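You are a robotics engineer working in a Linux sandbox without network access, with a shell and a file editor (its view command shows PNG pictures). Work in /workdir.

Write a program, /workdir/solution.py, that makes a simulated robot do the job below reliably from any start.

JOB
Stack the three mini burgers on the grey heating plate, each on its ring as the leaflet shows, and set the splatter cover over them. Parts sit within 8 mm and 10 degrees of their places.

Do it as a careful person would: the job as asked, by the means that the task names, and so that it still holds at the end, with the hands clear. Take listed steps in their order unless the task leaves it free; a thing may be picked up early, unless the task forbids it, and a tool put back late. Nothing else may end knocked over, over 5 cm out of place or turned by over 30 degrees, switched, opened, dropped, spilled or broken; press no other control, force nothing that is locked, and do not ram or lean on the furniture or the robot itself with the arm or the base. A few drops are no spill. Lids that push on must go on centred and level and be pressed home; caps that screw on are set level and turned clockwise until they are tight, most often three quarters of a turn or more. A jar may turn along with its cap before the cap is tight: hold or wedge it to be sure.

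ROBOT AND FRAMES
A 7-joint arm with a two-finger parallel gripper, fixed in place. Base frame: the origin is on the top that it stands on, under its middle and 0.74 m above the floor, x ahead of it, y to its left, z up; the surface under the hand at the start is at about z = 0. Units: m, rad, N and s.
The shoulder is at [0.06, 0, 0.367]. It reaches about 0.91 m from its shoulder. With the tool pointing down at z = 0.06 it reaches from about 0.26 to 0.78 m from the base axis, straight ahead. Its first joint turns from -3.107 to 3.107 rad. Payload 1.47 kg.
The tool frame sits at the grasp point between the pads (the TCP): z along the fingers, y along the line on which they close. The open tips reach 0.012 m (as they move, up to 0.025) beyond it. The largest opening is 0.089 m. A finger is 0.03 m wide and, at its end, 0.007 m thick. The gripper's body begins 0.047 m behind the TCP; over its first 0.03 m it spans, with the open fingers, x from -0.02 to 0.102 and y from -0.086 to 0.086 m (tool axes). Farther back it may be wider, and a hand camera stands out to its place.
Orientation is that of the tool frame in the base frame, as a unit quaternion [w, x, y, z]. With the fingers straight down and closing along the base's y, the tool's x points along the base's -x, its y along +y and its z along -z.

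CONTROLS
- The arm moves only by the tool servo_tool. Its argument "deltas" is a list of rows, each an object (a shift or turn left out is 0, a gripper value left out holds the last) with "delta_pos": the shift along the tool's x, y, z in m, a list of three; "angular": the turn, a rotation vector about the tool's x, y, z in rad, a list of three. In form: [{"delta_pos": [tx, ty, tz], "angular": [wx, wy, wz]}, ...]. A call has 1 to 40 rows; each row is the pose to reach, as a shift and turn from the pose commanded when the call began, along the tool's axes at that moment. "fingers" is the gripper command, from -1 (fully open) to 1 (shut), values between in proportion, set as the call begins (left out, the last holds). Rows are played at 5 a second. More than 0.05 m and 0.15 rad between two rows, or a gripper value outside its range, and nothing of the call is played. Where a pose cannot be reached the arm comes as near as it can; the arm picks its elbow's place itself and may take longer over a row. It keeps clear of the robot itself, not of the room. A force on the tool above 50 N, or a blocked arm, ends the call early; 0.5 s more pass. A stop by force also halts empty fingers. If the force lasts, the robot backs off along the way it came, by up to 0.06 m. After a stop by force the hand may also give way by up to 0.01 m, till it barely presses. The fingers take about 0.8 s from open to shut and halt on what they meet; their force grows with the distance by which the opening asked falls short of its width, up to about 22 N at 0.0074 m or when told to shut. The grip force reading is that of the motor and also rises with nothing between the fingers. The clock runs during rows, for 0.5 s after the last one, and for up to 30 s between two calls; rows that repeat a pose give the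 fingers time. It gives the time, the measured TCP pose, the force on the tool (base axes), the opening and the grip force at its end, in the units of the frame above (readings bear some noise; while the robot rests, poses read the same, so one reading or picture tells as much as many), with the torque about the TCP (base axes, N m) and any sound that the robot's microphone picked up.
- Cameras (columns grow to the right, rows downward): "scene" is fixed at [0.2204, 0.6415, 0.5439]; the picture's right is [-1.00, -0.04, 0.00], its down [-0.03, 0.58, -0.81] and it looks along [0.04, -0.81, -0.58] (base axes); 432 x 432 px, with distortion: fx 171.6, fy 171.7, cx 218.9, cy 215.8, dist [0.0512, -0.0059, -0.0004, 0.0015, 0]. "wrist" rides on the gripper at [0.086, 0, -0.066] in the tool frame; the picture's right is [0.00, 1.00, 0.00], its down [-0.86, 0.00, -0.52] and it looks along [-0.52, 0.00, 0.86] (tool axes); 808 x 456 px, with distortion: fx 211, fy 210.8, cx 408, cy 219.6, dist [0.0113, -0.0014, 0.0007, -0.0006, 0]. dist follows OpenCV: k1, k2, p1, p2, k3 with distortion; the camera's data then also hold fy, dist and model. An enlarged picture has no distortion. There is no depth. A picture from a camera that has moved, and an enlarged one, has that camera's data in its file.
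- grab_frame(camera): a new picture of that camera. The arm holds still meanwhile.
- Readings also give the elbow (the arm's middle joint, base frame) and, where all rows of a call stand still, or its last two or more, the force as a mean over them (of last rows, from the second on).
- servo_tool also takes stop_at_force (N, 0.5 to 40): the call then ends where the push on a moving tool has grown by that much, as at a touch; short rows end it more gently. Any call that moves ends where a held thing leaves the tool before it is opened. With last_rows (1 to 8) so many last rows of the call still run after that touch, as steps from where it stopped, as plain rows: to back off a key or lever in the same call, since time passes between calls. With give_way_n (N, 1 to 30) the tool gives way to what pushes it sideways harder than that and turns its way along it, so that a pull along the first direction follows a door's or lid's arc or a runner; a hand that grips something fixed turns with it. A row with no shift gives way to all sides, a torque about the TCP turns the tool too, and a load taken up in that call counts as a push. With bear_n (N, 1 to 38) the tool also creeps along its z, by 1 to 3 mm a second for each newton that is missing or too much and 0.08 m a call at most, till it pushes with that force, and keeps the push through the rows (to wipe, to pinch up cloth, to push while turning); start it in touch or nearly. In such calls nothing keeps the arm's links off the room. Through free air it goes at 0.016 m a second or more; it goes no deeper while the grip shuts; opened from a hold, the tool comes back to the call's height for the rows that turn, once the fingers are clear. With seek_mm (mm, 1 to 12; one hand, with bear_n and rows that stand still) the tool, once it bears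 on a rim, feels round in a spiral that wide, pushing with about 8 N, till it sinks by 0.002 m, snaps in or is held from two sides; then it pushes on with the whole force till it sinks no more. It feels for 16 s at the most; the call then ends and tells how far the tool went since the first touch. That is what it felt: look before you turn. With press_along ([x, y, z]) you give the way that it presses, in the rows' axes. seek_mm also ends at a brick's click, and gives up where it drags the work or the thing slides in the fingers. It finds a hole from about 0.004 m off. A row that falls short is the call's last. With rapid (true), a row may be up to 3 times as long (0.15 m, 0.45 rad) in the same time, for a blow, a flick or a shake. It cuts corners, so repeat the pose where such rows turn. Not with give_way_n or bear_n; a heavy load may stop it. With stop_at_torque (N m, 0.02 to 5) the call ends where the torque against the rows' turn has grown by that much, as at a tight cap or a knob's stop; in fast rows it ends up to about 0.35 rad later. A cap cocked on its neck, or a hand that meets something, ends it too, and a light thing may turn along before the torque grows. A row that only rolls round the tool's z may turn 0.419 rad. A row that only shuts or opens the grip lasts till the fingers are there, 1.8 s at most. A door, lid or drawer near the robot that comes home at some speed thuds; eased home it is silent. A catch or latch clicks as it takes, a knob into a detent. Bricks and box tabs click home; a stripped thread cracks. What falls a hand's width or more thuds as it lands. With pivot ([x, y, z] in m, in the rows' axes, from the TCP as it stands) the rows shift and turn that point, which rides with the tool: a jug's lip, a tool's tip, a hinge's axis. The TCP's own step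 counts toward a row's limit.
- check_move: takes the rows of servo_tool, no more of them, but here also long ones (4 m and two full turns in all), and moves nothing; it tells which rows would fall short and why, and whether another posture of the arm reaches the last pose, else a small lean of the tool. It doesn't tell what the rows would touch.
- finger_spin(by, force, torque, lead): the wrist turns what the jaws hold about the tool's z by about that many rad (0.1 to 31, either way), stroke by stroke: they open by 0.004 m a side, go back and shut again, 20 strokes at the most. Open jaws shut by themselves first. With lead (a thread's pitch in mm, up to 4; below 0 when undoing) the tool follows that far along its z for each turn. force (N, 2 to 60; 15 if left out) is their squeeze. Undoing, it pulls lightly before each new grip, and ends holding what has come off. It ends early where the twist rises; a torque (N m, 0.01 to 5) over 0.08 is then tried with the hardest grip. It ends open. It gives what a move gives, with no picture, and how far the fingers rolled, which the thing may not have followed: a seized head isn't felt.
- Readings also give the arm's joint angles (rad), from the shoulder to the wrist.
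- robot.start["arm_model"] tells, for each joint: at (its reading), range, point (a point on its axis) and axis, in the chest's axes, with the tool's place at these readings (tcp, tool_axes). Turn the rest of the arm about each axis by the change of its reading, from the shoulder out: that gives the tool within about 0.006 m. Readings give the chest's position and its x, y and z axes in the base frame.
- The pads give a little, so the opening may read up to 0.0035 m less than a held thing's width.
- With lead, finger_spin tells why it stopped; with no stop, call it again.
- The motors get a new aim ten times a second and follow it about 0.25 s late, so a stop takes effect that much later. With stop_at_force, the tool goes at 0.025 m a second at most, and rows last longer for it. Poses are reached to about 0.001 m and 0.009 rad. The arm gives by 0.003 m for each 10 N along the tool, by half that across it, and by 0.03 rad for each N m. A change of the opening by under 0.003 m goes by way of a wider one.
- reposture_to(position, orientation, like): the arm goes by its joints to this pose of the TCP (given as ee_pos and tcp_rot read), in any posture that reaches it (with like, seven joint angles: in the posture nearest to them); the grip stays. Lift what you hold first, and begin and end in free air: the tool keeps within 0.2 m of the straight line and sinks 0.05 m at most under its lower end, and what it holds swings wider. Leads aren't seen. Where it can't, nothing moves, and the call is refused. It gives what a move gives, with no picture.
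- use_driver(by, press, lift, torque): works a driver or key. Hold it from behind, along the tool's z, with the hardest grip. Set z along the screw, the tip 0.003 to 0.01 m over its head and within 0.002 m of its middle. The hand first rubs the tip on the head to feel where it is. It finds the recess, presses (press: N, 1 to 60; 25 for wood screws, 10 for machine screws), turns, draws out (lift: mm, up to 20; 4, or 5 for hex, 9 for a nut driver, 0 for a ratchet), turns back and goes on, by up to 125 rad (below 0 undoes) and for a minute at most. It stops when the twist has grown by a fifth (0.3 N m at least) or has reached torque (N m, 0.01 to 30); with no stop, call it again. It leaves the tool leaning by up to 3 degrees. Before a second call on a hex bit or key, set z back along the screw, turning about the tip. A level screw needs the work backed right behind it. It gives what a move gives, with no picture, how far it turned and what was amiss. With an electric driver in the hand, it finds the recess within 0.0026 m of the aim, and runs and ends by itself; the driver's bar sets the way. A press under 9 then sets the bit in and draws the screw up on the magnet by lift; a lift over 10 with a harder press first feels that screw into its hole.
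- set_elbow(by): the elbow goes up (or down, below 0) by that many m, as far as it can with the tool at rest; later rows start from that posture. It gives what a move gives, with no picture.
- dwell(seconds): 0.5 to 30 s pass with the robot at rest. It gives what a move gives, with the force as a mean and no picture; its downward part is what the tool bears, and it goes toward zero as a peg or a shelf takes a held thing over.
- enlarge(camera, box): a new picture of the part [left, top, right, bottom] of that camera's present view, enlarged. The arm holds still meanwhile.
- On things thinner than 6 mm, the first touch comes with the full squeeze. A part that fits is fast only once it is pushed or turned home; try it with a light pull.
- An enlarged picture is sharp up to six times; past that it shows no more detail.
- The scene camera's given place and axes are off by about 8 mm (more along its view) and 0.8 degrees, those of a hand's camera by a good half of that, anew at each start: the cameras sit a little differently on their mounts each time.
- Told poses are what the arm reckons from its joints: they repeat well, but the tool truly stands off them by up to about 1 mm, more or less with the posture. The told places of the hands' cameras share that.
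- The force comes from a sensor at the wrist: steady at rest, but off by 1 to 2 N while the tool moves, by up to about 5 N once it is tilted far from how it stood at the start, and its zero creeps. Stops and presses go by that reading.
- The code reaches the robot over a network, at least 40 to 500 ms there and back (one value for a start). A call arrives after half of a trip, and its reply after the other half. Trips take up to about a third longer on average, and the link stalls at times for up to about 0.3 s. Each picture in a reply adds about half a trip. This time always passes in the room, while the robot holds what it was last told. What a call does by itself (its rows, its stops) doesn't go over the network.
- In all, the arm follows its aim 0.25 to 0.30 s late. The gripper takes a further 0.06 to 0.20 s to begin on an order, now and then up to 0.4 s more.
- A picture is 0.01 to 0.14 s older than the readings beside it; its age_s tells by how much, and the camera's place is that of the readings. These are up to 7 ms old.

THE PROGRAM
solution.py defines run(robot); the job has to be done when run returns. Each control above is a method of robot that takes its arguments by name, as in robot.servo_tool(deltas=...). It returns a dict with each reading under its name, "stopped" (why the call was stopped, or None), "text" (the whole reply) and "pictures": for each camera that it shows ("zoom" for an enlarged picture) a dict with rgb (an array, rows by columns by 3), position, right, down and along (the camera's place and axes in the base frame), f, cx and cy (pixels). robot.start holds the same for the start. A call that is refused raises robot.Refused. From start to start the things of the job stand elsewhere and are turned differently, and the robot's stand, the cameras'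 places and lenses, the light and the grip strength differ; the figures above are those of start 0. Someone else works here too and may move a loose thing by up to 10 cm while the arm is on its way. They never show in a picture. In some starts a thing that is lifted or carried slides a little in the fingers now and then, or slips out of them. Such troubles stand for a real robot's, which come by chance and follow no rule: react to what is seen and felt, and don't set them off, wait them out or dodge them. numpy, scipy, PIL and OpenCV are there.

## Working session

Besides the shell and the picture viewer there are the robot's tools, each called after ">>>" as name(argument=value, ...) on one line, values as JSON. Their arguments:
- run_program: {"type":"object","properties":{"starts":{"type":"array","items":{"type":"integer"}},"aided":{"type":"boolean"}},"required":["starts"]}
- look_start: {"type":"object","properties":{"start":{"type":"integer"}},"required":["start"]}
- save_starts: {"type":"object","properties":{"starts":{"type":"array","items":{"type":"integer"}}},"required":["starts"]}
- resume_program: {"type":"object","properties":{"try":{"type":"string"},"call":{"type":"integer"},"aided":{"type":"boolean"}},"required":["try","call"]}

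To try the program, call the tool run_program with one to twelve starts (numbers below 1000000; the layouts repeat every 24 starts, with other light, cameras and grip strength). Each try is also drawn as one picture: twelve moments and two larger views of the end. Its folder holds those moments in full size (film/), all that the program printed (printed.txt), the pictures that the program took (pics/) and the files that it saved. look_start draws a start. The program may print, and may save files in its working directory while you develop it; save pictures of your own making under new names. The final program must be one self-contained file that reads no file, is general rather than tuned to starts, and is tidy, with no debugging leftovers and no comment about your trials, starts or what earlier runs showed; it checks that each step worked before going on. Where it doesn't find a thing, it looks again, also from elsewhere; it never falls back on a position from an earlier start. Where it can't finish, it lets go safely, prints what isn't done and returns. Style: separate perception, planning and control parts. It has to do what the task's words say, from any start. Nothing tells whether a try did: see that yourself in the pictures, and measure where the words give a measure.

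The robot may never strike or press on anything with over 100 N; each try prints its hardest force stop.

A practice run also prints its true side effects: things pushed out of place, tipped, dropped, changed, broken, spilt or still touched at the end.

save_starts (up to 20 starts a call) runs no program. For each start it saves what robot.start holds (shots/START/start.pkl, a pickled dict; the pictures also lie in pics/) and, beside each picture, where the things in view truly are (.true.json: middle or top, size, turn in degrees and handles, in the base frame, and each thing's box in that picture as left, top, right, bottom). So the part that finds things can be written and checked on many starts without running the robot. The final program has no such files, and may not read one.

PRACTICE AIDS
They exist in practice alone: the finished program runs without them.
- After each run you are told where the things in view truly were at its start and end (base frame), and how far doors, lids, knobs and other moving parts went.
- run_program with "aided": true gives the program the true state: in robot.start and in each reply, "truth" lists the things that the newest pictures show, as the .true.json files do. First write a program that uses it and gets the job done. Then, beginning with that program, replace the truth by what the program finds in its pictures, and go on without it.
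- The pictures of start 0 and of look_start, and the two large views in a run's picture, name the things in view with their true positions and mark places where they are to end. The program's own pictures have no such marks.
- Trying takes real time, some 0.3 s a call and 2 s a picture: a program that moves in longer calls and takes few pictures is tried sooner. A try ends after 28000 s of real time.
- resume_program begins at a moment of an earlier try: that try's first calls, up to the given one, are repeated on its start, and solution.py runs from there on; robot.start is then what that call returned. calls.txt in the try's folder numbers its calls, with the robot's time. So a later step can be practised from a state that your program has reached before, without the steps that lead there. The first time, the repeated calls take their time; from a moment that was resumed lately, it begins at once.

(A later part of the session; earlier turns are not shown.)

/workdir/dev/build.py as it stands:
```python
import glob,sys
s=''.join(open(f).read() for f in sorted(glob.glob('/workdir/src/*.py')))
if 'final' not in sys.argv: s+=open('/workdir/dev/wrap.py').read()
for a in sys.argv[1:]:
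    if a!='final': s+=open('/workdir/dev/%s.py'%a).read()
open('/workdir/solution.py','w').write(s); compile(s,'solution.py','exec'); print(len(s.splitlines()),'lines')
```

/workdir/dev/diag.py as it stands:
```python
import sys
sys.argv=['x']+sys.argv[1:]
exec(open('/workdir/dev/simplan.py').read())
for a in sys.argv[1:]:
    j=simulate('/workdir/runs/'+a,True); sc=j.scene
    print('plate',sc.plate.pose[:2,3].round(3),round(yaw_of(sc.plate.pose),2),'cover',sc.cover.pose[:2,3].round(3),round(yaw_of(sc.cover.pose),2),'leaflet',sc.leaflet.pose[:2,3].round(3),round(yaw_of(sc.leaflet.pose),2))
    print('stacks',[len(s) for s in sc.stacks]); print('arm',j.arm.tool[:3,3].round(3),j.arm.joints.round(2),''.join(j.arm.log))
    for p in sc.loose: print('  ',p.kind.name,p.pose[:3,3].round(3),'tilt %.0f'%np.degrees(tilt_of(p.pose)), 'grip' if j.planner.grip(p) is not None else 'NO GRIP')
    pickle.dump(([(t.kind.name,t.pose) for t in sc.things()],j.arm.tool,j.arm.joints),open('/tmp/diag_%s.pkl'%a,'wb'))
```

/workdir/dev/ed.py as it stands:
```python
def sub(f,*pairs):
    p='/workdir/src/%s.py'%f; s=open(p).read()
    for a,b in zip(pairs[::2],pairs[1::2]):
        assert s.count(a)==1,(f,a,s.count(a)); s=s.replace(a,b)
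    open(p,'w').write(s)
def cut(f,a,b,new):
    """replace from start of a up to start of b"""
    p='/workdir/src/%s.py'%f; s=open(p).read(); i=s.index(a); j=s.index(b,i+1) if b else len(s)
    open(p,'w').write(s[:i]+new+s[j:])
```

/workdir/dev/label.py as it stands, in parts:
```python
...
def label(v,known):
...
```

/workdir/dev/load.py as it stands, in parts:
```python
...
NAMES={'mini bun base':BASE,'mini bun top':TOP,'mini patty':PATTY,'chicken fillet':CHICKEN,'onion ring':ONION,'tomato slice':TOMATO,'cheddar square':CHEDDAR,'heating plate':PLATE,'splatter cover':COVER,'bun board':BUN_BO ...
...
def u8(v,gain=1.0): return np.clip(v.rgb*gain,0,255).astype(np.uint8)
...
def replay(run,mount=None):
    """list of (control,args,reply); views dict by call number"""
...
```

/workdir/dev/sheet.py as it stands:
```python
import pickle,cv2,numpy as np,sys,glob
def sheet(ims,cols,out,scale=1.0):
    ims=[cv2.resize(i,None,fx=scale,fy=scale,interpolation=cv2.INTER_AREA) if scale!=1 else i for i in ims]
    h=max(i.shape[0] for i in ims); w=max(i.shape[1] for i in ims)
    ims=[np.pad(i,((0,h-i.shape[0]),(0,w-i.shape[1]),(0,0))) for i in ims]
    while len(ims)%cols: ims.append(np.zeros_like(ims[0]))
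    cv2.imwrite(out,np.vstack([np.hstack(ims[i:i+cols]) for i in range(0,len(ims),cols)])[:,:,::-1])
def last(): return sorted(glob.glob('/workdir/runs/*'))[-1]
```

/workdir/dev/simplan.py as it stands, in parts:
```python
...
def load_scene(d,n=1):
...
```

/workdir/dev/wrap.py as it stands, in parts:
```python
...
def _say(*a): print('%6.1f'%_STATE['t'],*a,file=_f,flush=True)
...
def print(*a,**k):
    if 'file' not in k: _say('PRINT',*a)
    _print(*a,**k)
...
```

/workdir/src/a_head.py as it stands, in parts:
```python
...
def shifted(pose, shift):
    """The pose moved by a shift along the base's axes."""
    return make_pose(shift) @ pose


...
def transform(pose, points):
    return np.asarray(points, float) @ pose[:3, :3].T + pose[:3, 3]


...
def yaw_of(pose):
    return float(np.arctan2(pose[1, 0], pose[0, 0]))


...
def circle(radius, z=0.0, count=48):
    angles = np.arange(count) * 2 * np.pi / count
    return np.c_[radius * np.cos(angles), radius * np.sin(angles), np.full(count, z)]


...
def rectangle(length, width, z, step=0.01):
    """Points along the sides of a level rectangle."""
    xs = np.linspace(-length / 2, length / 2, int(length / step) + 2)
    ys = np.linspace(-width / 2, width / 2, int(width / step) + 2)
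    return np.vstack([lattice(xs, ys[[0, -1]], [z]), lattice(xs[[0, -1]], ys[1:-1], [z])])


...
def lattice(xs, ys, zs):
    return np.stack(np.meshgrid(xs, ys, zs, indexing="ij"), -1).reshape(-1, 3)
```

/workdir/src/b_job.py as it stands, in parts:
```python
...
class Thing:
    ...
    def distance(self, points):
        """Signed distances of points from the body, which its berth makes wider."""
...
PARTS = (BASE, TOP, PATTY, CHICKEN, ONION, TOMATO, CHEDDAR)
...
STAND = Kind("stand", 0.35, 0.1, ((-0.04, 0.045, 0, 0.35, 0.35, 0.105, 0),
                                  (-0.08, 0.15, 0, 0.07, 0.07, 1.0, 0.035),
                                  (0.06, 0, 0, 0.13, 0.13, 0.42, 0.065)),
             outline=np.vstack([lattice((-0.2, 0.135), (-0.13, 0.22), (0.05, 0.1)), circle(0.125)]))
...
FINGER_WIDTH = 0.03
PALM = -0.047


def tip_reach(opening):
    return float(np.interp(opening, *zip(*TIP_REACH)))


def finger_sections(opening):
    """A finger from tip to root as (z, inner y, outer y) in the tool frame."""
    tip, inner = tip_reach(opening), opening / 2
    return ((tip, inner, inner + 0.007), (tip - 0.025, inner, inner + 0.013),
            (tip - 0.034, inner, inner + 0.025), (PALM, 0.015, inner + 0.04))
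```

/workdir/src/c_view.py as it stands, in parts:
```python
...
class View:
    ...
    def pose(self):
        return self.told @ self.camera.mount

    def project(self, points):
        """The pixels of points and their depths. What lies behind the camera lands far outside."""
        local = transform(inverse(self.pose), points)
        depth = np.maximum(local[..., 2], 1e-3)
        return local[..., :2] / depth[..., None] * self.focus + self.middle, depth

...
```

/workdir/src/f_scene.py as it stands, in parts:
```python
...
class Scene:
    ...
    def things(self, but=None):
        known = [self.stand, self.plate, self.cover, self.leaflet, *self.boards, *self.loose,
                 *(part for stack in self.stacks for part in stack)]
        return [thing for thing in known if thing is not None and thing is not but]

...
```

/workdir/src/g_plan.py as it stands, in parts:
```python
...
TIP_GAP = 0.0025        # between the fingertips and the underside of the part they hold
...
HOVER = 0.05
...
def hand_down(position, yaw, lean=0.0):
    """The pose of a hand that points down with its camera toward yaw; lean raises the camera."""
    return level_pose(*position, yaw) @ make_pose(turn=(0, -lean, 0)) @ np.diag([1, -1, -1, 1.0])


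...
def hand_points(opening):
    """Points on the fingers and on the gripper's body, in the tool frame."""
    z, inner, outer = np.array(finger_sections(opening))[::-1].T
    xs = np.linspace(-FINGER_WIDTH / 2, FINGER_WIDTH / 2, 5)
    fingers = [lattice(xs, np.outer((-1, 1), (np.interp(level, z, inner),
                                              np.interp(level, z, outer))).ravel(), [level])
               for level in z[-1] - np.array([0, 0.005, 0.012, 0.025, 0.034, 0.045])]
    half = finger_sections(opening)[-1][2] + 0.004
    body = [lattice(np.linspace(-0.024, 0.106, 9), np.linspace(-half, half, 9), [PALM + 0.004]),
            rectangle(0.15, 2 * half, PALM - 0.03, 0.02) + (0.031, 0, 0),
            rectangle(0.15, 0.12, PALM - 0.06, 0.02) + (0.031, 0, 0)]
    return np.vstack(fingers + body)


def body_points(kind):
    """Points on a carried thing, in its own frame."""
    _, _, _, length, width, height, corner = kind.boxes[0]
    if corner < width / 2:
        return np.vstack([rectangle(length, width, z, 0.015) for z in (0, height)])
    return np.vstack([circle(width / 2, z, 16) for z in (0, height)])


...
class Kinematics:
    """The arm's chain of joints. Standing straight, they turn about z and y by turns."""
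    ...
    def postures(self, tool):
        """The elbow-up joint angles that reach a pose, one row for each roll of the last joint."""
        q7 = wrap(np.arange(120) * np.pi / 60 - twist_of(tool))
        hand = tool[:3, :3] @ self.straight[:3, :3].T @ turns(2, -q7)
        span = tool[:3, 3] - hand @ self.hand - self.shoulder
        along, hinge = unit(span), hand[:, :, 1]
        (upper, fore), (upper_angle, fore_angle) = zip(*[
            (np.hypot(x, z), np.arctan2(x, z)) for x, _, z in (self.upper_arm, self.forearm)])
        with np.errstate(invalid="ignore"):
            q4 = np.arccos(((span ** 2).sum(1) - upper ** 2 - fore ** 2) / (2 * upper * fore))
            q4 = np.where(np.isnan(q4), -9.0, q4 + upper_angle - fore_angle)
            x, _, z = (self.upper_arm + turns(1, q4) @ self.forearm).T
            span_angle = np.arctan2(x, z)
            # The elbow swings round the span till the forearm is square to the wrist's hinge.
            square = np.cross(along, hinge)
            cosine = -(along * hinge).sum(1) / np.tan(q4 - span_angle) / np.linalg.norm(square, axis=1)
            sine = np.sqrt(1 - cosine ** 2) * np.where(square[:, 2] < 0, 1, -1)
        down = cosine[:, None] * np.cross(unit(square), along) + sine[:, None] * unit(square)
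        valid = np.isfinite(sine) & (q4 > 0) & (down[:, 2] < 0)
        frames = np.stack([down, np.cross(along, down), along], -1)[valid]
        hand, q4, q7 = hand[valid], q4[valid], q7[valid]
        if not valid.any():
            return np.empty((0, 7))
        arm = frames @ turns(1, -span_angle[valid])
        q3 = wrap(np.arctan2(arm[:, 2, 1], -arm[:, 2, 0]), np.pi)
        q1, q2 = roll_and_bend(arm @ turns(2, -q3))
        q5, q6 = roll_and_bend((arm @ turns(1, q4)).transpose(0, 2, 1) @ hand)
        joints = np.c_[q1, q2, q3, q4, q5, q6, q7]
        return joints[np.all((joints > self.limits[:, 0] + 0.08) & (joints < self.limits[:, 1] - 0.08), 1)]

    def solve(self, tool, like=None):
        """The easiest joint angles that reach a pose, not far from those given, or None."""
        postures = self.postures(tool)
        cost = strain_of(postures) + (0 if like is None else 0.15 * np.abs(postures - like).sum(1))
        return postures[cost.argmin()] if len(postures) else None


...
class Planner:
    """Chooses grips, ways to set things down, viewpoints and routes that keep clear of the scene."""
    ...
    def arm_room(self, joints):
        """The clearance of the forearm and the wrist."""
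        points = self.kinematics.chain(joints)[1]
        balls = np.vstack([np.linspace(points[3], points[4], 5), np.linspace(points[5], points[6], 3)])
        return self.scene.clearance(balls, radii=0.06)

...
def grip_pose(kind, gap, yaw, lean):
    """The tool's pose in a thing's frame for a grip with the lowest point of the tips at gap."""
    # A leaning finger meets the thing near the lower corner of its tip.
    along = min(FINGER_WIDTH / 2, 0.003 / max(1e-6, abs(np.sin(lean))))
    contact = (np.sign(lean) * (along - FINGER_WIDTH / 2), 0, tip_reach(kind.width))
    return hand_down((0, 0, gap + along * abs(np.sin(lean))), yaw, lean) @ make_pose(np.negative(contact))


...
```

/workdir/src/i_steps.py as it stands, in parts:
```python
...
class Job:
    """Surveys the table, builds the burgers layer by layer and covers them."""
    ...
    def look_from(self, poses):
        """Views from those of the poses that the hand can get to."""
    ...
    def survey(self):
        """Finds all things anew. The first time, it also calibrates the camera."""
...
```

```bash
cd /workdir && cat > /tmp/p.py <<'EOF'
exec(open('/workdir/dev/load.py').read())
out=pickle.load(open('/workdir/runs/014_start0/profile.pkl','rb')); ims=[]
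for n,(tool,p) in enumerate(out):
    rgb=np.asarray(p['rgb']); R=np.c_[p['right'],p['down'],p['along']]
    def pr(P):
        l=(P-p['position'])@R; return l[:,:2]/l[:,2:]*p['f']+(p['cx'],p['cy'])
    S=3000; a=np.arange(-.13,.13,1/S); z=np.arange(-.19,.04,1/S); A,Z=np.meshgrid(a,z)
    P=np.zeros(A.shape+(3,)); P[...,n]=A; P[...,2]=Z
    uv=pr(transform(tool,P.reshape(-1,3))).reshape(A.shape+(2,)).astype(np.float32)
    im=np.clip(cv2.remap(rgb,uv,None,cv2.INTER_CUBIC)*1.25,0,255).astype(np.uint8)
    for zz in np.arange(-.18,.04,.02):
        for x in np.arange(-.12,.125,.02): cv2.circle(im,(int((x+.13)*S),int((zz+.19)*S)),2,(0,255,0) if abs(x)>.001 and abs(zz)>.001 else (255,255,0),-1)
    for q in hand_points(.072): cv2.circle(im,(int((q[n]+.13)*S),int((q[2]+.19)*S)),1,(255,0,0),-1)
    ims.append(im)
cv2.imwrite('/workdir/dev/a.png',np.hstack(ims)[...,::-1])
EOF
python /tmp/p.py
```

```text
(no output)
```

View /workdir/dev/a.png

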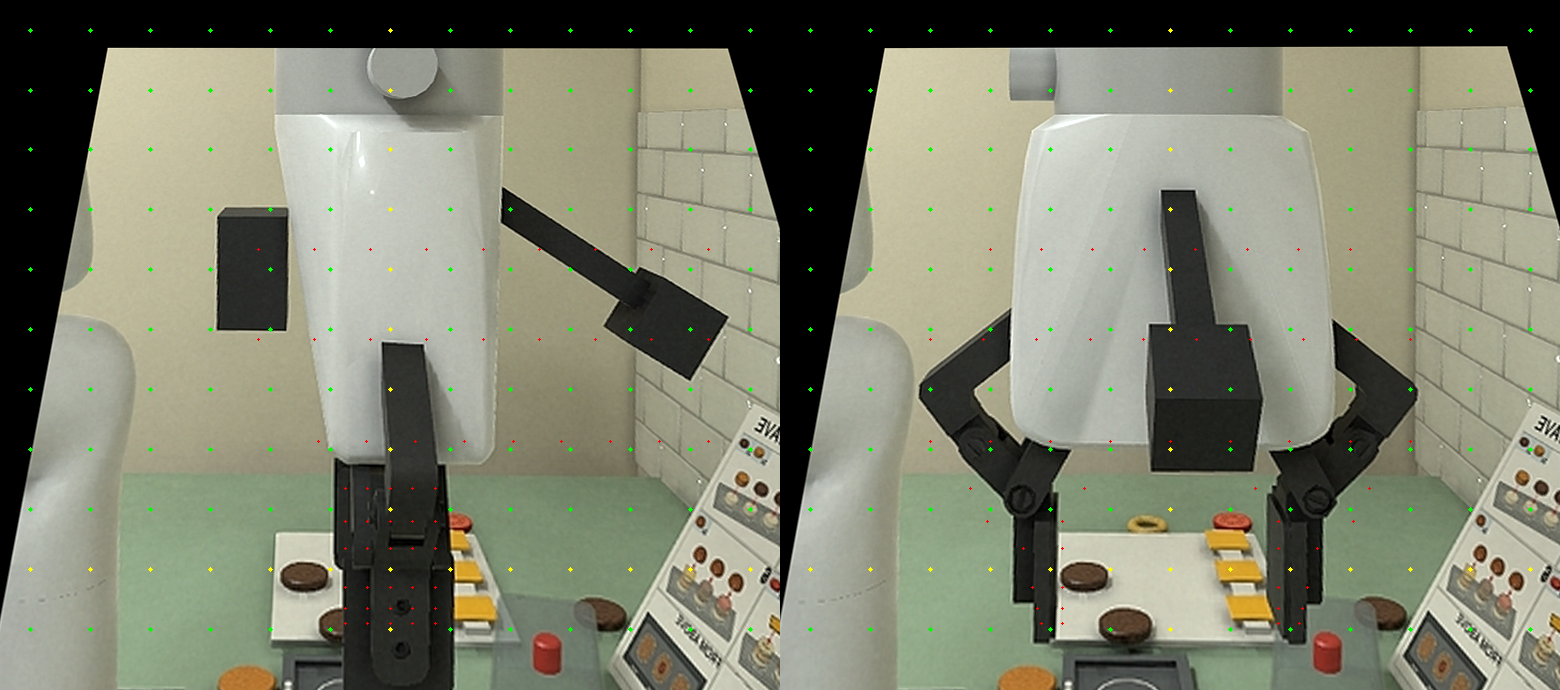

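```bash
cd /workdir
python - <<'EOF'
import sys; sys.path.insert(0,'dev')
from ed import *
sub('b_job','''    return ((tip, inner, inner + 0.007), (tip - 0.025, inner, inner + 0.013),
            (tip - 0.034, inner, inner + 0.025), (PALM, 0.015, inner + 0.04))
''','''    return ((tip, inner, inner + 0.007), (tip - 0.012, inner, inner + 0.014),
            (tip - 0.034, inner, inner + 0.019), (PALM, 0.015, inner + 0.04),
            (PALM - 0.02, 0.015, inner + 0.049))
''','''PALM = -0.047
''','''PALM = -0.047
# The gripper's body, the box on its back and the camera, as slices (z, least x, most x, width).
HAND_SLICES = ((-0.043, -0.022, 0.036, 0.112), (-0.058, -0.025, 0.036, 0.112),
               (-0.075, -0.028, 0.037, 0.112), (-0.10, -0.032, 0.038, 0.108),
               (-0.15, -0.04, 0.04, 0.10),
               (-0.083, -0.062, -0.036, 0.036), (-0.105, -0.062, -0.036, 0.036),
               (-0.128, -0.062, -0.036, 0.036),
               (-0.061, 0.088, 0.108, 0.046), (-0.078, 0.066, 0.118, 0.046),
               (-0.097, 0.066, 0.12, 0.046))
''')
cut('g_plan','    fingers = [lattice(xs','def body_points','''    fingers = [lattice(xs, np.outer((-1, 1), (np.interp(level, z, inner),
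                                              np.interp(level, z, outer))).ravel(), [level])
               for level in [*(z[-1] - np.array([0, 0.005, 0.012, 0.024, 0.036, 0.048])), PALM, z[0]]]
    body = [rectangle(most - least, width, level, 0.016) + ((least + most) / 2, 0, 0)
            for level, least, most, width in HAND_SLICES]
    palm = lattice((-0.005, 0.018), np.linspace(-0.04, 0.04, 5), [HAND_SLICES[0][0]])
    return np.vstack(fingers + body + [palm])


''')
EOF
python - <<'EOF'
exec(open('/workdir/dev/load.py').read())
print(len(hand_points(.072)))
st=Thing(STAND,np.eye(4))
for s in range(24):
    f=glob.glob('/workdir/shots/%d/pics/*scene.true.json'%s)
    if not f: print(s,'none'); continue
    T=json.load(open(f[0])); T=T if isinstance(T,list) else T.get('things',T)
    print(s,[(t['name'][5:] if t['name'].startswith('mini') else t['name'],np.round(t['centre'][:2],3).tolist(),round(float(st.distance(np.array([t['centre']]))[0]),3),t.get('tilt')) for t in T if NAMES.get(t['name']) in PARTS and st.distance(np.array([t['centre']]))[0]<.062])
EOF
cat /tmp/label.txt | cut -c1-200
```

```text
362
0 []
1 []
2 []
3 []
4 []
5 []
6 []
7 []
8 []
9 [('patty', [0.115, -0.166], 0.033, 0)]
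10 []
11 [('bun base', [0.165, 0.224], 0.027, 0), ('bun base', [0.005, 0.249], 0.026, 0)]
12 []
13 [('bun base', [0.159, 0.195], 0.021, 0), ('chicken fillet', [0.153, -0.18], 0.05, 0)]
14 [('bun base', [0.16, 0.185], 0.022, 0)]
15 []
16 []
17 [('bun base', [0.163, -0.018], 0.025, 25)]
18 [('patty', [0.135, -0.192], 0.059, 0)]
19 []
20 [('chicken fillet', [0.13, 0.273], 0.05, 0)]
21 []
22 [('bun base', [0.16, 0.065], 0.022, 0)]
23 []
011_start32 {'black': 280, 'cheese': 200, 'beef': 120, 'batter': 65, 'grey': 720, 'white': 600, 'table': 1878, 'veiled table': 600, 'red': 117, 'crumb': 280, 'crust': 690, 'wood': 720, 'side': 49, 'to
011_start30 {'black': 320, 'cheese': 320, 'tomato': 80, 'beef': 200, 'grey': 840, 'white': 600, 'table': 2293, 'veiled table': 600, 'red': 144, 'crumb': 280, 'crust': 552, 'wood': 654, 'side': 39, 'br
011_start25 {'black': 280, 'tomato': 80, 'beef': 110, 'cheese': 200, 'batter': 108, 'grey': 720, 'wood': 792, 'white': 600, 'table': 1776, 'veiled table': 500, 'crumb': 320, 'crust': 320, 'side': 26, 
011_start33 {'black': 280, 'crumb': 292, 'crust': 635, 'wood': 781, 'table': 2023, 'grey': 720, 'red': 115, 'white': 600, 'veiled table': 500, 'beef': 280, 'cheese': 200, 'side': 13, 'batter': 40}
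Traceback (most recent call last):
  File "/workdir/dev/label.py", line 96, in <module>
    L,V=replay(d); run_views(os.path.basename(d),[V[i] for i in V.ids])
        ~~~~~~^^^
  File "<string>", line 53, in replay
  File "/workdir/src/c_view.py", line 75, in balance
    tones = raw_tones(np.vstack([view.rgb[::4, ::4].reshape(-1, 3) for view in views]))
                      ~~~~~~~~~^^^^^^^^^^^^^^^^^^^^^^^^^^^^^^^^^^^^^^^^^^^^^^^^^^^^^^^
ValueError: need at least one array to concatenate
```

```bash
cd /workdir && python - <<'EOF'
s=open('dev/label.py').read()
s=s.replace("            L,V=replay(d); run_views","            if not os.path.exists(d+'/scene1.pkl') or os.path.exists('/workdir/dev/tones/%s.pkl'%os.path.basename(d)): continue\n            L,V=replay(d); run_views")
open('dev/label.py','w').write(s)
EOF
(python dev/label.py 011 012 > /tmp/label.txt 2>&1 &); timeout 560 python dev/diag.py 009_start22 012_start41 011_start30 011_start33 2>&1 | cut -c1-170
```

```text
1 bun top        [0.3  0.27] tilt  7 grip tw -0.70 ln  0.00 | put tw -0.12 q [ 0.9  0.7  0.   2.  -0.   0.4  0.1] WssssWsss 1.0s
2 bun base       [0.16 0.06] tilt  0 grip tw -0.68 ln -0.15 | put tw  0.85 q [ 0.2  0.3 -0.   2.8 -0.9  0.2 -0.1] WssssWsss 9.7s
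3 bun base       [0.41 0.54] tilt  0 grip tw -0.04 ln  0.00 | put tw  0.05 q [ 0.8  0.4  0.   2.7 -0.   0.  -0.1] WWssssWsss 0.4s
4 bun base       [0.15 0.65] tilt  0 grip tw -0.04 ln  0.00 | put tw  0.02 q [ 0.6  0.3  0.   2.9 -0.  -0.1 -0. ] WssssWWWsss 0.5s
5 patty          [ 0.2  -0.04] tilt  0 grip tw  0.11 ln -0.00 | put tw  0.02 q [ 0.6  0.3  0.   2.9 -0.  -0.  -0. ] WWssssWsss 2.7s
6 chicken fillet [ 0.24 -0.2 ] tilt  0 grip tw -0.10 ln  0.00 | put tw  0.07 q [ 0.3  0.2  0.   3.  -0.  -0.1 -0.1] WWssssWWsss 2.7s
7 patty          [ 0.06 -0.27] tilt  0 grip tw  0.02 ln  0.00 | put tw  0.05 q [ 0.8  0.3  0.   2.7 -0.   0.1 -0.1] WWWssssWWWWWsss 0.4s
8 onion ring     [ 0.33 -0.09] tilt  0 grip tw -0.02 ln -0.15 | put tw -0.19 q [ 0.3  0.1 -0.   2.9  0.1  0.3  0.1] WWWssssWsss 2.3s
9 cheddar square [ 0.41 -0.08] tilt  0 grip tw -1.33 ln  0.00 | put tw -0.50 q [ 0.6  0.2  0.   2.9 -0.   0.   0.5] WssssWWWsss 2.0s
10 cheddar square [ 0.41 -0.17] tilt  0 grip tw -1.12 ln  0.00 | put tw -0.73 q [ 0.8  0.3  0.   2.7 -0.   0.1  0.7] WWssssWWWWsss 2.0s
11 cheddar square [ 0.41 -0.26] tilt  0 grip tw -0.93 ln -0.15 | put tw -0.19 q [ 0.4  0.1 -0.1  2.9  0.1  0.3  0.1] WWWssssWX!sss 3.0s
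12 tomato slice   [ 0.55 -0.1 ] tilt  0 grip tw -0.10 ln  0.00 | put tw  0.05 q [ 0.8  0.3  0.   2.7 -0.   0.1 -0.1] WssssWWWWsss 0.6s
13 patty          [ 0.14 -0.35] tilt  0 grip tw  0.02 ln  0.00 | put tw  0.02 q [ 0.6  0.2  0.   2.9 -0.   0.1 -0. ] WWWWssssWWWWsss 0.6s
14 bun top        [0.28 0.42] tilt 14 grip tw -1.26 ln  0.00 | put tw  0.05 q [ 0.8  0.2  0.   2.8 -0.   0.2 -0.1] WssssWsss 0.5s
15 bun top        [0.39 0.42] tilt  0 grip tw -0.12 ln  0.00 | put tw  0.02 q [ 0.6  0.1  0.   2.9 -0.   0.1 -0. ] WssssWWsss 0.7s
16 bun top        [0.14 0.43] tilt  0 grip tw  0.01 ln -0.15 | put tw -0.19 q [ 0.4  0.1 -0.1  2.9  0.1  0.3  0.1] WssssWWsss 3.1s
17 splatter cover [0.44 0.15] tilt  0 grip tw -0.35 ln  0.00 | put tw -0.50 q [ 0.6 -0.1 -0.   2.9 -0.   0.3  0.5] WsssssWWWssss 0.8s
009_start22 moves 17 covered True cpu 33
plate [0.287 0.155] -1.47 cover [0.287 0.155] 1.67 leaflet [0.536 0.24 ] -1.68
stacks [5, 5, 5]
arm [0.287 0.155 0.163] [ 0.6  -0.33 -0.    2.92 -0.    0.55  0.5 ] WsssssWWWssss
1 bun base       [0.26 0.01] tilt  0 grip tw -0.83 ln -0.00 | put tw  0.08 q [-0.5  0.5  0.1  2.4  2.9 -0.2 -3. ] WWsssssss 5.4s
2 bun base       [0.3 0.3] tilt  0 grip tw -0.00 ln -0.00 | put tw  0.05 q [-0.7  0.4  0.   2.8 -0.   0.  -0. ] WWWssssWWWWsss 4.4s
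3 bun top        [0.25 0.09] tilt  0 grip tw  0.10 ln -0.00 | put tw  0.02 q [ 0.3  0.7 -0.1  2.1 -2.9 -0.4  2.9] WWWWssssssss 11.1s
012_start41 move 4 TROUBLE no part for the next step can be found or gripped 
plate [ 0.294 -0.207] -1.46 cover [ 0.458 -0.197] 1.78 leaflet [ 0.568 -0.22 ] -1.57
stacks [1, 1, 0]
arm [0.388 0.08  0.074] [ 0.36  0.53 -0.18  2.16 -2.94 -0.46  2.91] 
   cheddar square [ 0.414 -0.432  0.018] tilt 0 grip
   cheddar square [ 0.414 -0.519  0.018] tilt 0 grip
   cheddar square [ 0.414 -0.607  0.018] tilt 0 grip
   tomato slice [ 0.322 -0.437  0.01 ] tilt 0 grip
   patty [ 0.166 -0.275 -0.   ] tilt 0 grip
   chicken fillet [ 0.218 -0.516  0.01 ] tilt 0 grip
   patty [ 0.081 -0.25  -0.   ] tilt 0 grip
   patty [ 0.119 -0.5   -0.   ] tilt 0 grip
   bun base [ 0.162 -0.014  0.008] tilt 22 NO GRIP
   bun top [0.388 0.08  0.   ] tilt 0 grip
   onion ring [ 0.141 -0.605  0.   ] tilt 0 grip
   bun top [0.422 0.192 0.   ] tilt 0 grip
   bun top [0.474 0.027 0.   ] tilt 0 grip
1 bun base       [ 0.28 -0.23] tilt  7 grip tw  0.74 ln -0.00 | put tw  0.05 q [-0.9  0.4  0.   2.8 -0.  -0.  -0. ] WssssWsss 0.8s
2 bun top        [ 0.27 -0.05] tilt  0 grip tw -0.15 ln  0.00 | put tw  0.05 q [-1.4  0.4  0.   2.9 -0.  -0.1 -0. ] WWWsssWWsss 4.5s
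3 bun base       [0.42 0.13] tilt  0 grip tw  0.04 ln -0.00 | put tw -0.03 q [-0.3  0.4 -0.   2.6 -2.9 -0.1  2.9] WWWssssWWWsss 5.2s
4 bun base       [0.24 0.23] tilt  0 grip tw -0.10 ln -0.00 | put tw -0.20 q [-0.6  0.3 -0.   3.  -0.  -0.2  0.2] WssssWWsss 2.9s
5 patty          [ 0.2  -0.34] tilt  0 grip tw  0.14 ln -0.15 | put tw  0.32 q [-0.6  0.2 -0.   2.9 -0.2  0.2 -0.1] WssssWsss 2.3s
6 chicken fillet [ 0.56 -0.35] tilt  0 grip tw -0.67 ln -0.15 | put tw  0.30 q [-0.9  0.3  0.   2.7 -0.2  0.3 -0.1] WWssssWWWsss 1.4s
7 patty          [ 0.5  -0.44] tilt  0 grip tw  0.25 ln -0.00 | put tw -0.03 q [-0.3  0.4 -0.1  2.6 -2.9 -0.1  2.9] WWssssWWWWWsss 5.1s
8 onion ring     [ 0.2  -0.46] tilt 19 grip tw  1.34 ln  0.00 | put tw  0.05 q [-0.9  0.2  0.   2.8 -0.   0.1 -0. ] WWWWssssWsss 0.7s
9 cheddar square [ 0.41 -0.38] tilt  0 grip tw -0.74 ln -0.15 | put tw  0.58 q [-0.6  0.1 -0.1  2.9 -0.3  0.2 -0.3] WssssWWWsss 2.5s
10 cheddar square [ 0.41 -0.47] tilt  0 grip tw -0.65 ln  0.00 | put tw  0.23 q [-0.2  0.3 -0.1  2.6 -2.9 -0.2  2.6] WssssWWWWWsss 2.9s
11 cheddar square [ 0.41 -0.56] tilt  0 grip tw -0.56 ln  0.00 | put tw -0.74 q [-0.9  0.2  0.   2.8 -0.   0.1  0.7] WWWWssssWsss 1.9s
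12 tomato slice   [ 0.23 -0.59] tilt  0 grip tw -0.07 ln -0.00 | put tw -0.03 q [-0.2  0.3 -0.1  2.6 -2.9 -0.2  2.9] WssssWWWWWsss 5.9s
13 patty          [ 0.32 -0.69] tilt  0 grip tw -0.03 ln  0.15 | put tw -0.99 q [-0.2  0.3 -0.   2.7  2.1 -0.2 -0.7] WWWWssssWWWsss 6.5s
14 bun top        [ 0.12 -0.26] tilt  0 grip tw  0.05 ln  0.00 | put tw  0.05 q [-0.9  0.1  0.   2.8 -0.   0.2 -0. ] WWssssssss 0.4s
15 bun top        [0.22 0.08] tilt 20 grip tw  0.90 ln -0.30 | put tw  0.23 q [-0.3  0.1  0.   2.9 -0.1  0.5 -0.1] WWssssWWsss 10.6s
16 bun top        [0.33 0.28] tilt  0 grip tw -0.16 ln -0.15 | put tw -0.19 q [-0.6  0.1 -0.1  2.9  0.1  0.3  0.1] WssssWWWsss 3.0s
17 splatter cover [ 0.42 -0.16] tilt  0 grip tw  0.44 ln -0.15 | put tw  0.58 q [-0.7 -0.1  0.1  2.9 -0.1  0.5 -0.4] ssssssWWssss 0.7s
011_start30 moves 17 covered True cpu 57
plate [ 0.254 -0.143] -1.62 cover [ 0.254 -0.143] 1.52 leaflet [ 0.52  -0.048] -1.73
stacks [5, 5, 5]
arm [ 0.258 -0.144  0.165] [-0.54 -0.36 -0.05  2.91 -0.14  0.73 -0.42] ssssssWWssss
1 bun top        [ 0.3  -0.11] tilt  0 grip tw -0.14 ln  0.00 | put tw  0.07 q [ 0.2  0.4  0.   2.7 -0.   0.  -0.1] WssssWWWsss 1.0s
2 bun base       [0.26 0.1 ] tilt  0 grip tw -0.20 ln -0.15 | put tw -0.51 q [-0.5  0.3  0.   2.8  0.5  0.1  0.1] sssssWsss 4.1s
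3 bun base       [0.47 0.02] tilt  0 grip tw  0.39 ln -0.00 | put tw -0.01 q [-0.7  0.4  0.   2.8 -0.  -0.   0. ] WWssssWWWsss 0.4s
4 bun base       [0.21 0.28] tilt  0 grip tw  0.10 ln -0.00 | put tw  0.16 q [-0.9  0.5  0.   2.6 -0.   0.1 -0.2] WWWssssWWWWsss 0.6s
5 patty          [ 0.12 -0.17] tilt  0 grip tw -0.54 ln -0.15 | put tw  0.01 q [-0.5  0.2 -0.   2.8  0.   0.2 -0. ] WssssWWWsss 4.0s
6 patty          [ 0.25 -0.52] tilt  0 grip tw -0.10 ln  0.00 | put tw -0.01 q [-0.7  0.3  0.   2.8 -0.   0.   0. ] WssssWsss 0.3s
7 chicken fillet [ 0.28 -0.66] tilt 20 grip tw -0.11 ln  0.45 | put tw -0.11 q [-0.8  0.5  0.   2.8  0.1 -0.7  0.1] WWssssWWWsss 2.3s
8 cheddar square [ 0.41 -0.43] tilt  0 grip tw -0.68 ln  0.00 | put tw -0.80 q [-0.7  0.2 -0.   2.8 -0.   0.1  0.8] WWssssWWWsss 1.5s
9 onion ring     [ 0.54 -0.6 ] tilt  0 grip tw  0.31 ln  0.45 | put tw -0.11 q [-0.8  0.5  0.   2.9  0.1 -0.6  0.1] WssssWWWsss 3.7s
10 cheddar square [ 0.41 -0.52] tilt  0 grip tw -0.60 ln -0.00 | put tw  0.53 q [-0.5  0.2  0.   3.  -0.  -0.  -0.5] WWssssWWWsss 2.0s
11 patty          [ 0.09 -0.47] tilt  0 grip tw -0.02 ln -0.00 | put tw -0.01 q [-0.7  0.2  0.   2.8 -0.   0.1  0. ] WWssssWsss 0.5s
12 cheddar square [ 0.41 -0.61] tilt  0 grip tw -0.53 ln  0.00 | put tw -0.63 q [-0.9  0.3  0.   2.6 -0.   0.3  0.6] WssssWsss 1.7s
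13 tomato slice   [ 0.19 -0.64] tilt 15 grip tw -1.39 ln -0.00 | put tw  0.01 q [-0.5  0.1  0.   3.  -0.   0.  -0. ] WssssWWsss 2.5s
14 bun top        [0.39 0.06] tilt  0 grip tw  0.07 ln  0.00 | put tw  0.01 q [-0.5  0.1  0.   3.  -0.   0.1 -0. ] WssssWWsss 1.9s
15 bun top        [0.45 0.13] tilt  0 grip tw -0.12 ln -0.00 | put tw -0.01 q [-0.7  0.2  0.   2.8 -0.   0.2  0. ] WssssWWWsss 0.3s
16 bun top        [0.3 0.2] tilt  0 grip tw -0.12 ln  0.00 | put tw -0.10 q [-0.9  0.3  0.   2.6 -0.   0.3  0.1] WWssssWWWsss 0.4s
17 splatter cover [ 0.43 -0.2 ] tilt  0 grip tw  0.53 ln  0.00 | put tw  0.78 q [-0.7 -0.  -0.   2.8 -0.   0.3 -0.8] ssssssWWWssss 0.5s
011_start33 moves 17 covered True cpu 28
plate [ 0.291 -0.199] -1.51 cover [ 0.291 -0.199] 1.63 leaflet [ 0.524 -0.312] -1.41
stacks [5, 5, 5]
arm [ 0.291 -0.199  0.163] [-0.71 -0.22 -0.    2.82 -0.    0.54 -0.78] ssssssWWWssss
```

```bash
cd /workdir && cat > /tmp/dg.py <<'EOF'
import sys
sys.argv=['x']
exec(open('/workdir/dev/simplan.py').read())
class R: start=pickle.load(open('/workdir/shots/0/start.pkl','rb'))
K=Kinematics(R.start)
for d,xy in (('012_start41',(.162,-.014)),):
    sc=load_scene('/workdir/runs/'+d); P=Planner(K,sc)
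    t=min(sc.loose,key=lambda p:np.linalg.norm(p.pose[:2,3]-xy)); print(d,t.pose.round(3))
    sc.loose=[t]
    for lean in (0,-.15,-.3,-.45,-.6,.3):
        for yawd in range(0,360,15):
            tool=t.pose@grip_pose(t.kind,TIP_GAP,np.radians(yawd),lean)
            hp=hand_points(.072); pts=transform(tool,hp)
            ds={o.kind.name:(o.distance(pts).min(),hp[o.distance(pts).argmin()]) for o in sc.things(t)}; ds['table']=(pts[:,2].min(),hp[pts[:,2].argmin()])
            n=min(ds,key=lambda n:ds[n][0])
            if ds[n][0]>-0.01:
                q=K.solve(tool); q2=K.solve(shifted(tool,t.pose[:3,2]*HOVER))
                print(lean,'yaw %.2f'%yaw_of(tool),[(n,round(float(a),4),b.round(3).tolist()) for n,(a,b) in ds.items() if a<.002],'\n     q',None if q is None else (q.round(2),round(P.arm_room(q),3)), None if q2 is None else (q2.round(2),round(P.arm_room(q2),3)))
EOF
python /tmp/dg.py; ls runs/012_start41/pics | head -30
```

```text
012_start41 [[ 0.996  0.078 -0.038  0.162]
 [-0.087  0.924 -0.373 -0.014]
 [ 0.006  0.375  0.927  0.008]
 [ 0.     0.     0.     1.   ]]
-0.15 yaw -0.03 [('stand', -0.0024, [-0.062, -0.018, -0.083]), ('table', -0.002, [0.015, 0.043, 0.018])] 
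     q (array([-0.93,  0.6 , -0.01,  2.7 , -2.59, -0.27,  1.69]), 0.018) (array([-0.93,  0.41,  0.  ,  2.7 , -2.81, -0.44,  1.94]), 0.028)
-0.15 yaw 0.21 [('stand', -0.0003, [-0.022, -0.056, -0.043]), ('table', 0.0001, [0.015, 0.043, 0.018])] 
     q (array([-0.93,  0.57,  0.01,  2.73, -2.59, -0.23,  1.45]), 0.014) (array([-0.9 ,  0.37, -0.  ,  2.73, -2.81, -0.41,  1.71]), 0.024)
-0.3 yaw 0.03 [('table', -0.0022, [0.015, 0.043, 0.018])] 
     q (array([-0.73,  0.66,  0.01,  2.57, -2.85, -0.39,  2.15]), 0.029) (array([-0.78,  0.49,  0.03,  2.6 , -2.96, -0.53,  2.24]), 0.044)
-0.3 yaw 0.27 [('stand', -0.0014, [-0.015, -0.043, 0.018]), ('table', -0.0005, [0.015, 0.043, 0.018])] 
     q (array([-0.65,  0.61,  0.  ,  2.62, -2.85, -0.33,  1.97]), 0.03) (array([-0.69,  0.43,  0.  ,  2.64, -2.97, -0.48,  2.06]), 0.037)
-0.3 yaw -0.21 [('stand', -0.0072, [-0.015, 0.043, 0.018]), ('table', -0.0027, [0.015, 0.043, 0.018])] 
     q (array([-0.5 ,  0.28,  0.03,  3.  ,  0.76,  0.43, -0.97]), 0.024) (array([-0.83,  0.54,  0.  ,  2.56, -2.91, -0.58,  2.37]), 0.049)
-0.45 yaw 0.09 [('stand', 0.0014, [-0.015, 0.043, 0.018]), ('table', -0.0024, [0.015, 0.043, 0.018])] 
     q (array([-0.39,  0.3 , -0.02,  2.96,  0.43,  0.48, -0.85]), 0.035) (array([-0.98,  0.02,  0.42,  2.99,  0.15,  0.7 , -0.71]), 0.021)
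-0.45 yaw 0.32 [('stand', -0.0028, [-0.015, -0.043, 0.018]), ('table', -0.001, [0.015, 0.043, 0.018])] 
     q (array([-0.29,  0.26, -0.01,  3.02,  0.41,  0.38, -0.97]), 0.021) (array([-0.44, -0.06, -0.04,  3.06,  0.09,  0.64, -0.83]), 0.001)
-0.45 yaw -0.15 [('stand', -0.0085, [-0.015, 0.043, 0.018]), ('table', -0.0027, [0.015, 0.043, 0.018])] 
     q (array([-0.52,  0.34,  0.  ,  2.91,  0.45,  0.55, -0.72]), 0.035) (array([-0.89,  0.09,  0.23,  2.94,  0.19,  0.76, -0.58]), 0.036)
-0.6 yaw 0.16 [('table', -0.0027, [0.015, 0.043, 0.018])] 
     q (array([-0.39,  0.37, -0.01,  2.85,  0.23,  0.62, -0.66]), 0.056) (array([-0.46,  0.14, -0.03,  2.88,  0.09,  0.82, -0.62]), 0.046)
-0.6 yaw 0.39 [('stand', -0.0021, [-0.015, -0.043, 0.018]), ('table', -0.0014, [0.015, 0.043, 0.018])] 
     q (array([-0.28,  0.31, -0.01,  2.92,  0.14,  0.51, -0.72]), 0.041) (array([-0.62,  0.05,  0.21,  2.96, -0.02,  0.74, -0.67]), 0.031)
-0.6 yaw -0.07 [('stand', -0.0078, [-0.015, 0.043, 0.018]), ('heating plate', -0.0024, [0.108, 0.008, -0.061]), ('table', -0.0028, [0.015, 0.043, 0.018])] 
     q (array([-0.48,  0.43, -0.02,  2.79,  0.31,  0.7 , -0.59]), 0.049) (array([-0.72,  0.22,  0.1 ,  2.82,  0.12,  0.88, -0.5 ]), 0.057)
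000_scene.json
000_scene.png
000_wrist.json
000_wrist.png
005_wrist.json
005_wrist.png
007_wrist.json
007_wrist.png
009_wrist.json
009_wrist.png
012_wrist.json
012_wrist.png
014_wrist.json
014_wrist.png
019_wrist.json
019_wrist.png
022_wrist.json
022_wrist.png
024_wrist.json
024_wrist.png
027_wrist.json
027_wrist.png
```

```bash
cd /workdir && cat > dev/exp_profile.py <<'EOF'

def _work(self):
    a=self.arm; K=self.planner.kinematics; out=[]
    self.survey()
    t=min(self.scene.loose,key=lambda p:self.scene.stand.distance(p.pose[None,:3,3])[0]); _say(t.kind.name,t.pose[:3,3])
    for pos,yaw,lean in (((.24,0,.16),0,-.3),((.2,-.12,.17),-1.2,-0.3),((.2,.12,.17),1.2,-.3),((.2,-.2,.17),-1.2,-.3),((.2,.2,.17),1.2,-.3)):
        self.look_from([hand_down(np.array(pos)+(0,t.pose[1,3],0),yaw,lean)])
Job.work=_work; Job.report=lambda s: None
EOF
python dev/build.py exp_profile
```

```text
1859 lines
```

>>> run_program(starts=[22], aided=true)

```text
start 22: the program ran to its end; ended at 64 s after 37 calls; force stops 0; side effects: none; picture: runs/015_start22/film.png
truly, at the start (base frame, m): heating plate middle [0.288, 0.156, 0.007], turned -85.0 degrees; mini bun base middle [0.16, 0.065, 0.008], turned 107.0 degrees; mini patty middle [0.2, -0.037, 0.016], turned -118.0 degrees; cheddar square middle [0.414, -0.258, 0.02], turned -90.0 degrees; tomato slice middle [0.551, -0.105, 0.005], turned -95.0 degrees; mini bun top middle [0.3, 0.268, 0.02], turned -113.0 degrees; mini bun base middle [0.147, 0.648, 0.018], turned 91.0 degrees; mini patty middle [0.057, -0.263, 0.006], turned -101.0 degrees; cheddar square middle [0.414, -0.17, 0.02], turned -90.0 degrees; mini patty middle [0.139, -0.352, 0.006], turned -170.0 degrees; mini bun top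 middle [0.141, 0.43, 0.022], turned -132.0 degrees; mini bun base middle [0.414, 0.539, 0.008], turned 37.0 degrees; chicken fillet middle [0.236, -0.199, 0.018], turned -13.0 degrees; onion ring middle [0.331, -0.089, 0.016], turned 161.0 degrees; cheddar square middle [0.414, -0.082, 0.02], turned -90.0 degrees; mini bun top middle [0.288, 0.42, 0.018], turned 70.0 degrees
truly, at the end (base frame, m): heating plate middle [0.288, 0.156, 0.007], turned -85.0 degrees; mini bun base middle [0.16, 0.065, 0.008], turned 107.0 degrees; mini patty middle [0.2, -0.037, 0.016], turned -118.0 degrees; cheddar square middle [0.414, -0.258, 0.02], turned -90.0 degrees; tomato slice middle [0.551, -0.105, 0.005], turned -95.0 degrees; mini bun top middle [0.3, 0.268, 0.02], turned -113.0 degrees; mini bun base middle [0.147, 0.648, 0.018], turned 91.0 degrees; mini patty middle [0.057, -0.263, 0.006], turned -101.0 degrees; cheddar square middle [0.414, -0.17, 0.02], turned -90.0 degrees; mini patty middle [0.139, -0.352, 0.006], turned -170.0 degrees; mini bun top middle [0.141, 0.43, 0.022], turned -132.0 degrees; mini bun base middle [0.414, 0.539, 0.008], turned 37.0 degrees; chicken fillet middle [0.236, -0.199, 0.018], turned -13.0 degrees; onion ring middle [0.331, -0.089, 0.016], turned 161.0 degrees; cheddar square middle [0.414, -0.082, 0.02], turned -90.0 degrees; mini bun top middle [0.288, 0.42, 0.018], turned 70.0 degrees
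```

```bash
cd /workdir && cut -c1-200 runs/015_start22/dev.txt; cat > /tmp/p.py <<'EOF'
exec(open('/workdir/dev/load.py').read())
L,V=replay('015'); print(V.ids); ims=[]
for i in V.ids[9:]:
    v=V[i]; im=cv2.resize(u8(v,1.5),None,fx=1.5,fy=1.5,interpolation=cv2.INTER_CUBIC); print(v.tool[:3,3],v.state['joint angles'])
    for z,col in ((0,(255,0,0)),(.05,(255,255,0)),(.1,(0,255,255))):
        P=rectangle(.35,.35,z,.01)+(-.04,.045,0); u,d=v.project(P)
        for q in u[d>.01]: cv2.circle(im,(int(q[0]*1.5+.25),int(q[1]*1.5+.25)),1,col,-1)
    ims.append(im[:,150:1060])
while len(ims)%2: ims.append(ims[0]*0)
cv2.imwrite('/workdir/dev/a.png',np.vstack([np.hstack(ims[i:i+2]) for i in range(0,min(4,len(ims)),2)])[...,::-1])
EOF
python /tmp/p.py
```

```text
  34.9 SURVEY 15 plate at [0.2871 0.1554 0.0065] tilt 0 ERR [-0.9 -0.6 -0.5] true tilt 0 yawerr 0.4 mount [-0.0046 -0.003   0.0083] [-0.0041 -0.0043  0.0012]
  34.9 bun base [ 1.59661903e-01  6.53014059e-02 -7.95201997e-05]
  63.8 cpu 12.829041421
[7, 9, 11, 13, 15, 17, 19, 21, 23, 25, 27, 30, 33, 37]
[0.2397 0.0655 0.1602] [0.255, -0.417, 0.014, 2.957, 0.113, 0.892, 0.183]
[ 0.1998 -0.0546  0.1701] [-0.339, 0.024, -0.367, 2.669, -2.911, -0.731, -2.836]
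[0.1999 0.1852 0.17  ] [0.927, -0.281, 0.058, 2.808, -0.07, 0.908, -0.169]
[ 0.1996 -0.1349  0.1702] [-0.794, -0.45, -0.08, 2.943, 0.08, 0.932, 0.286]
[0.1998 0.2652 0.1705] [1.216, -0.054, -0.113, 2.574, -0.044, 0.916, -0.068]
```

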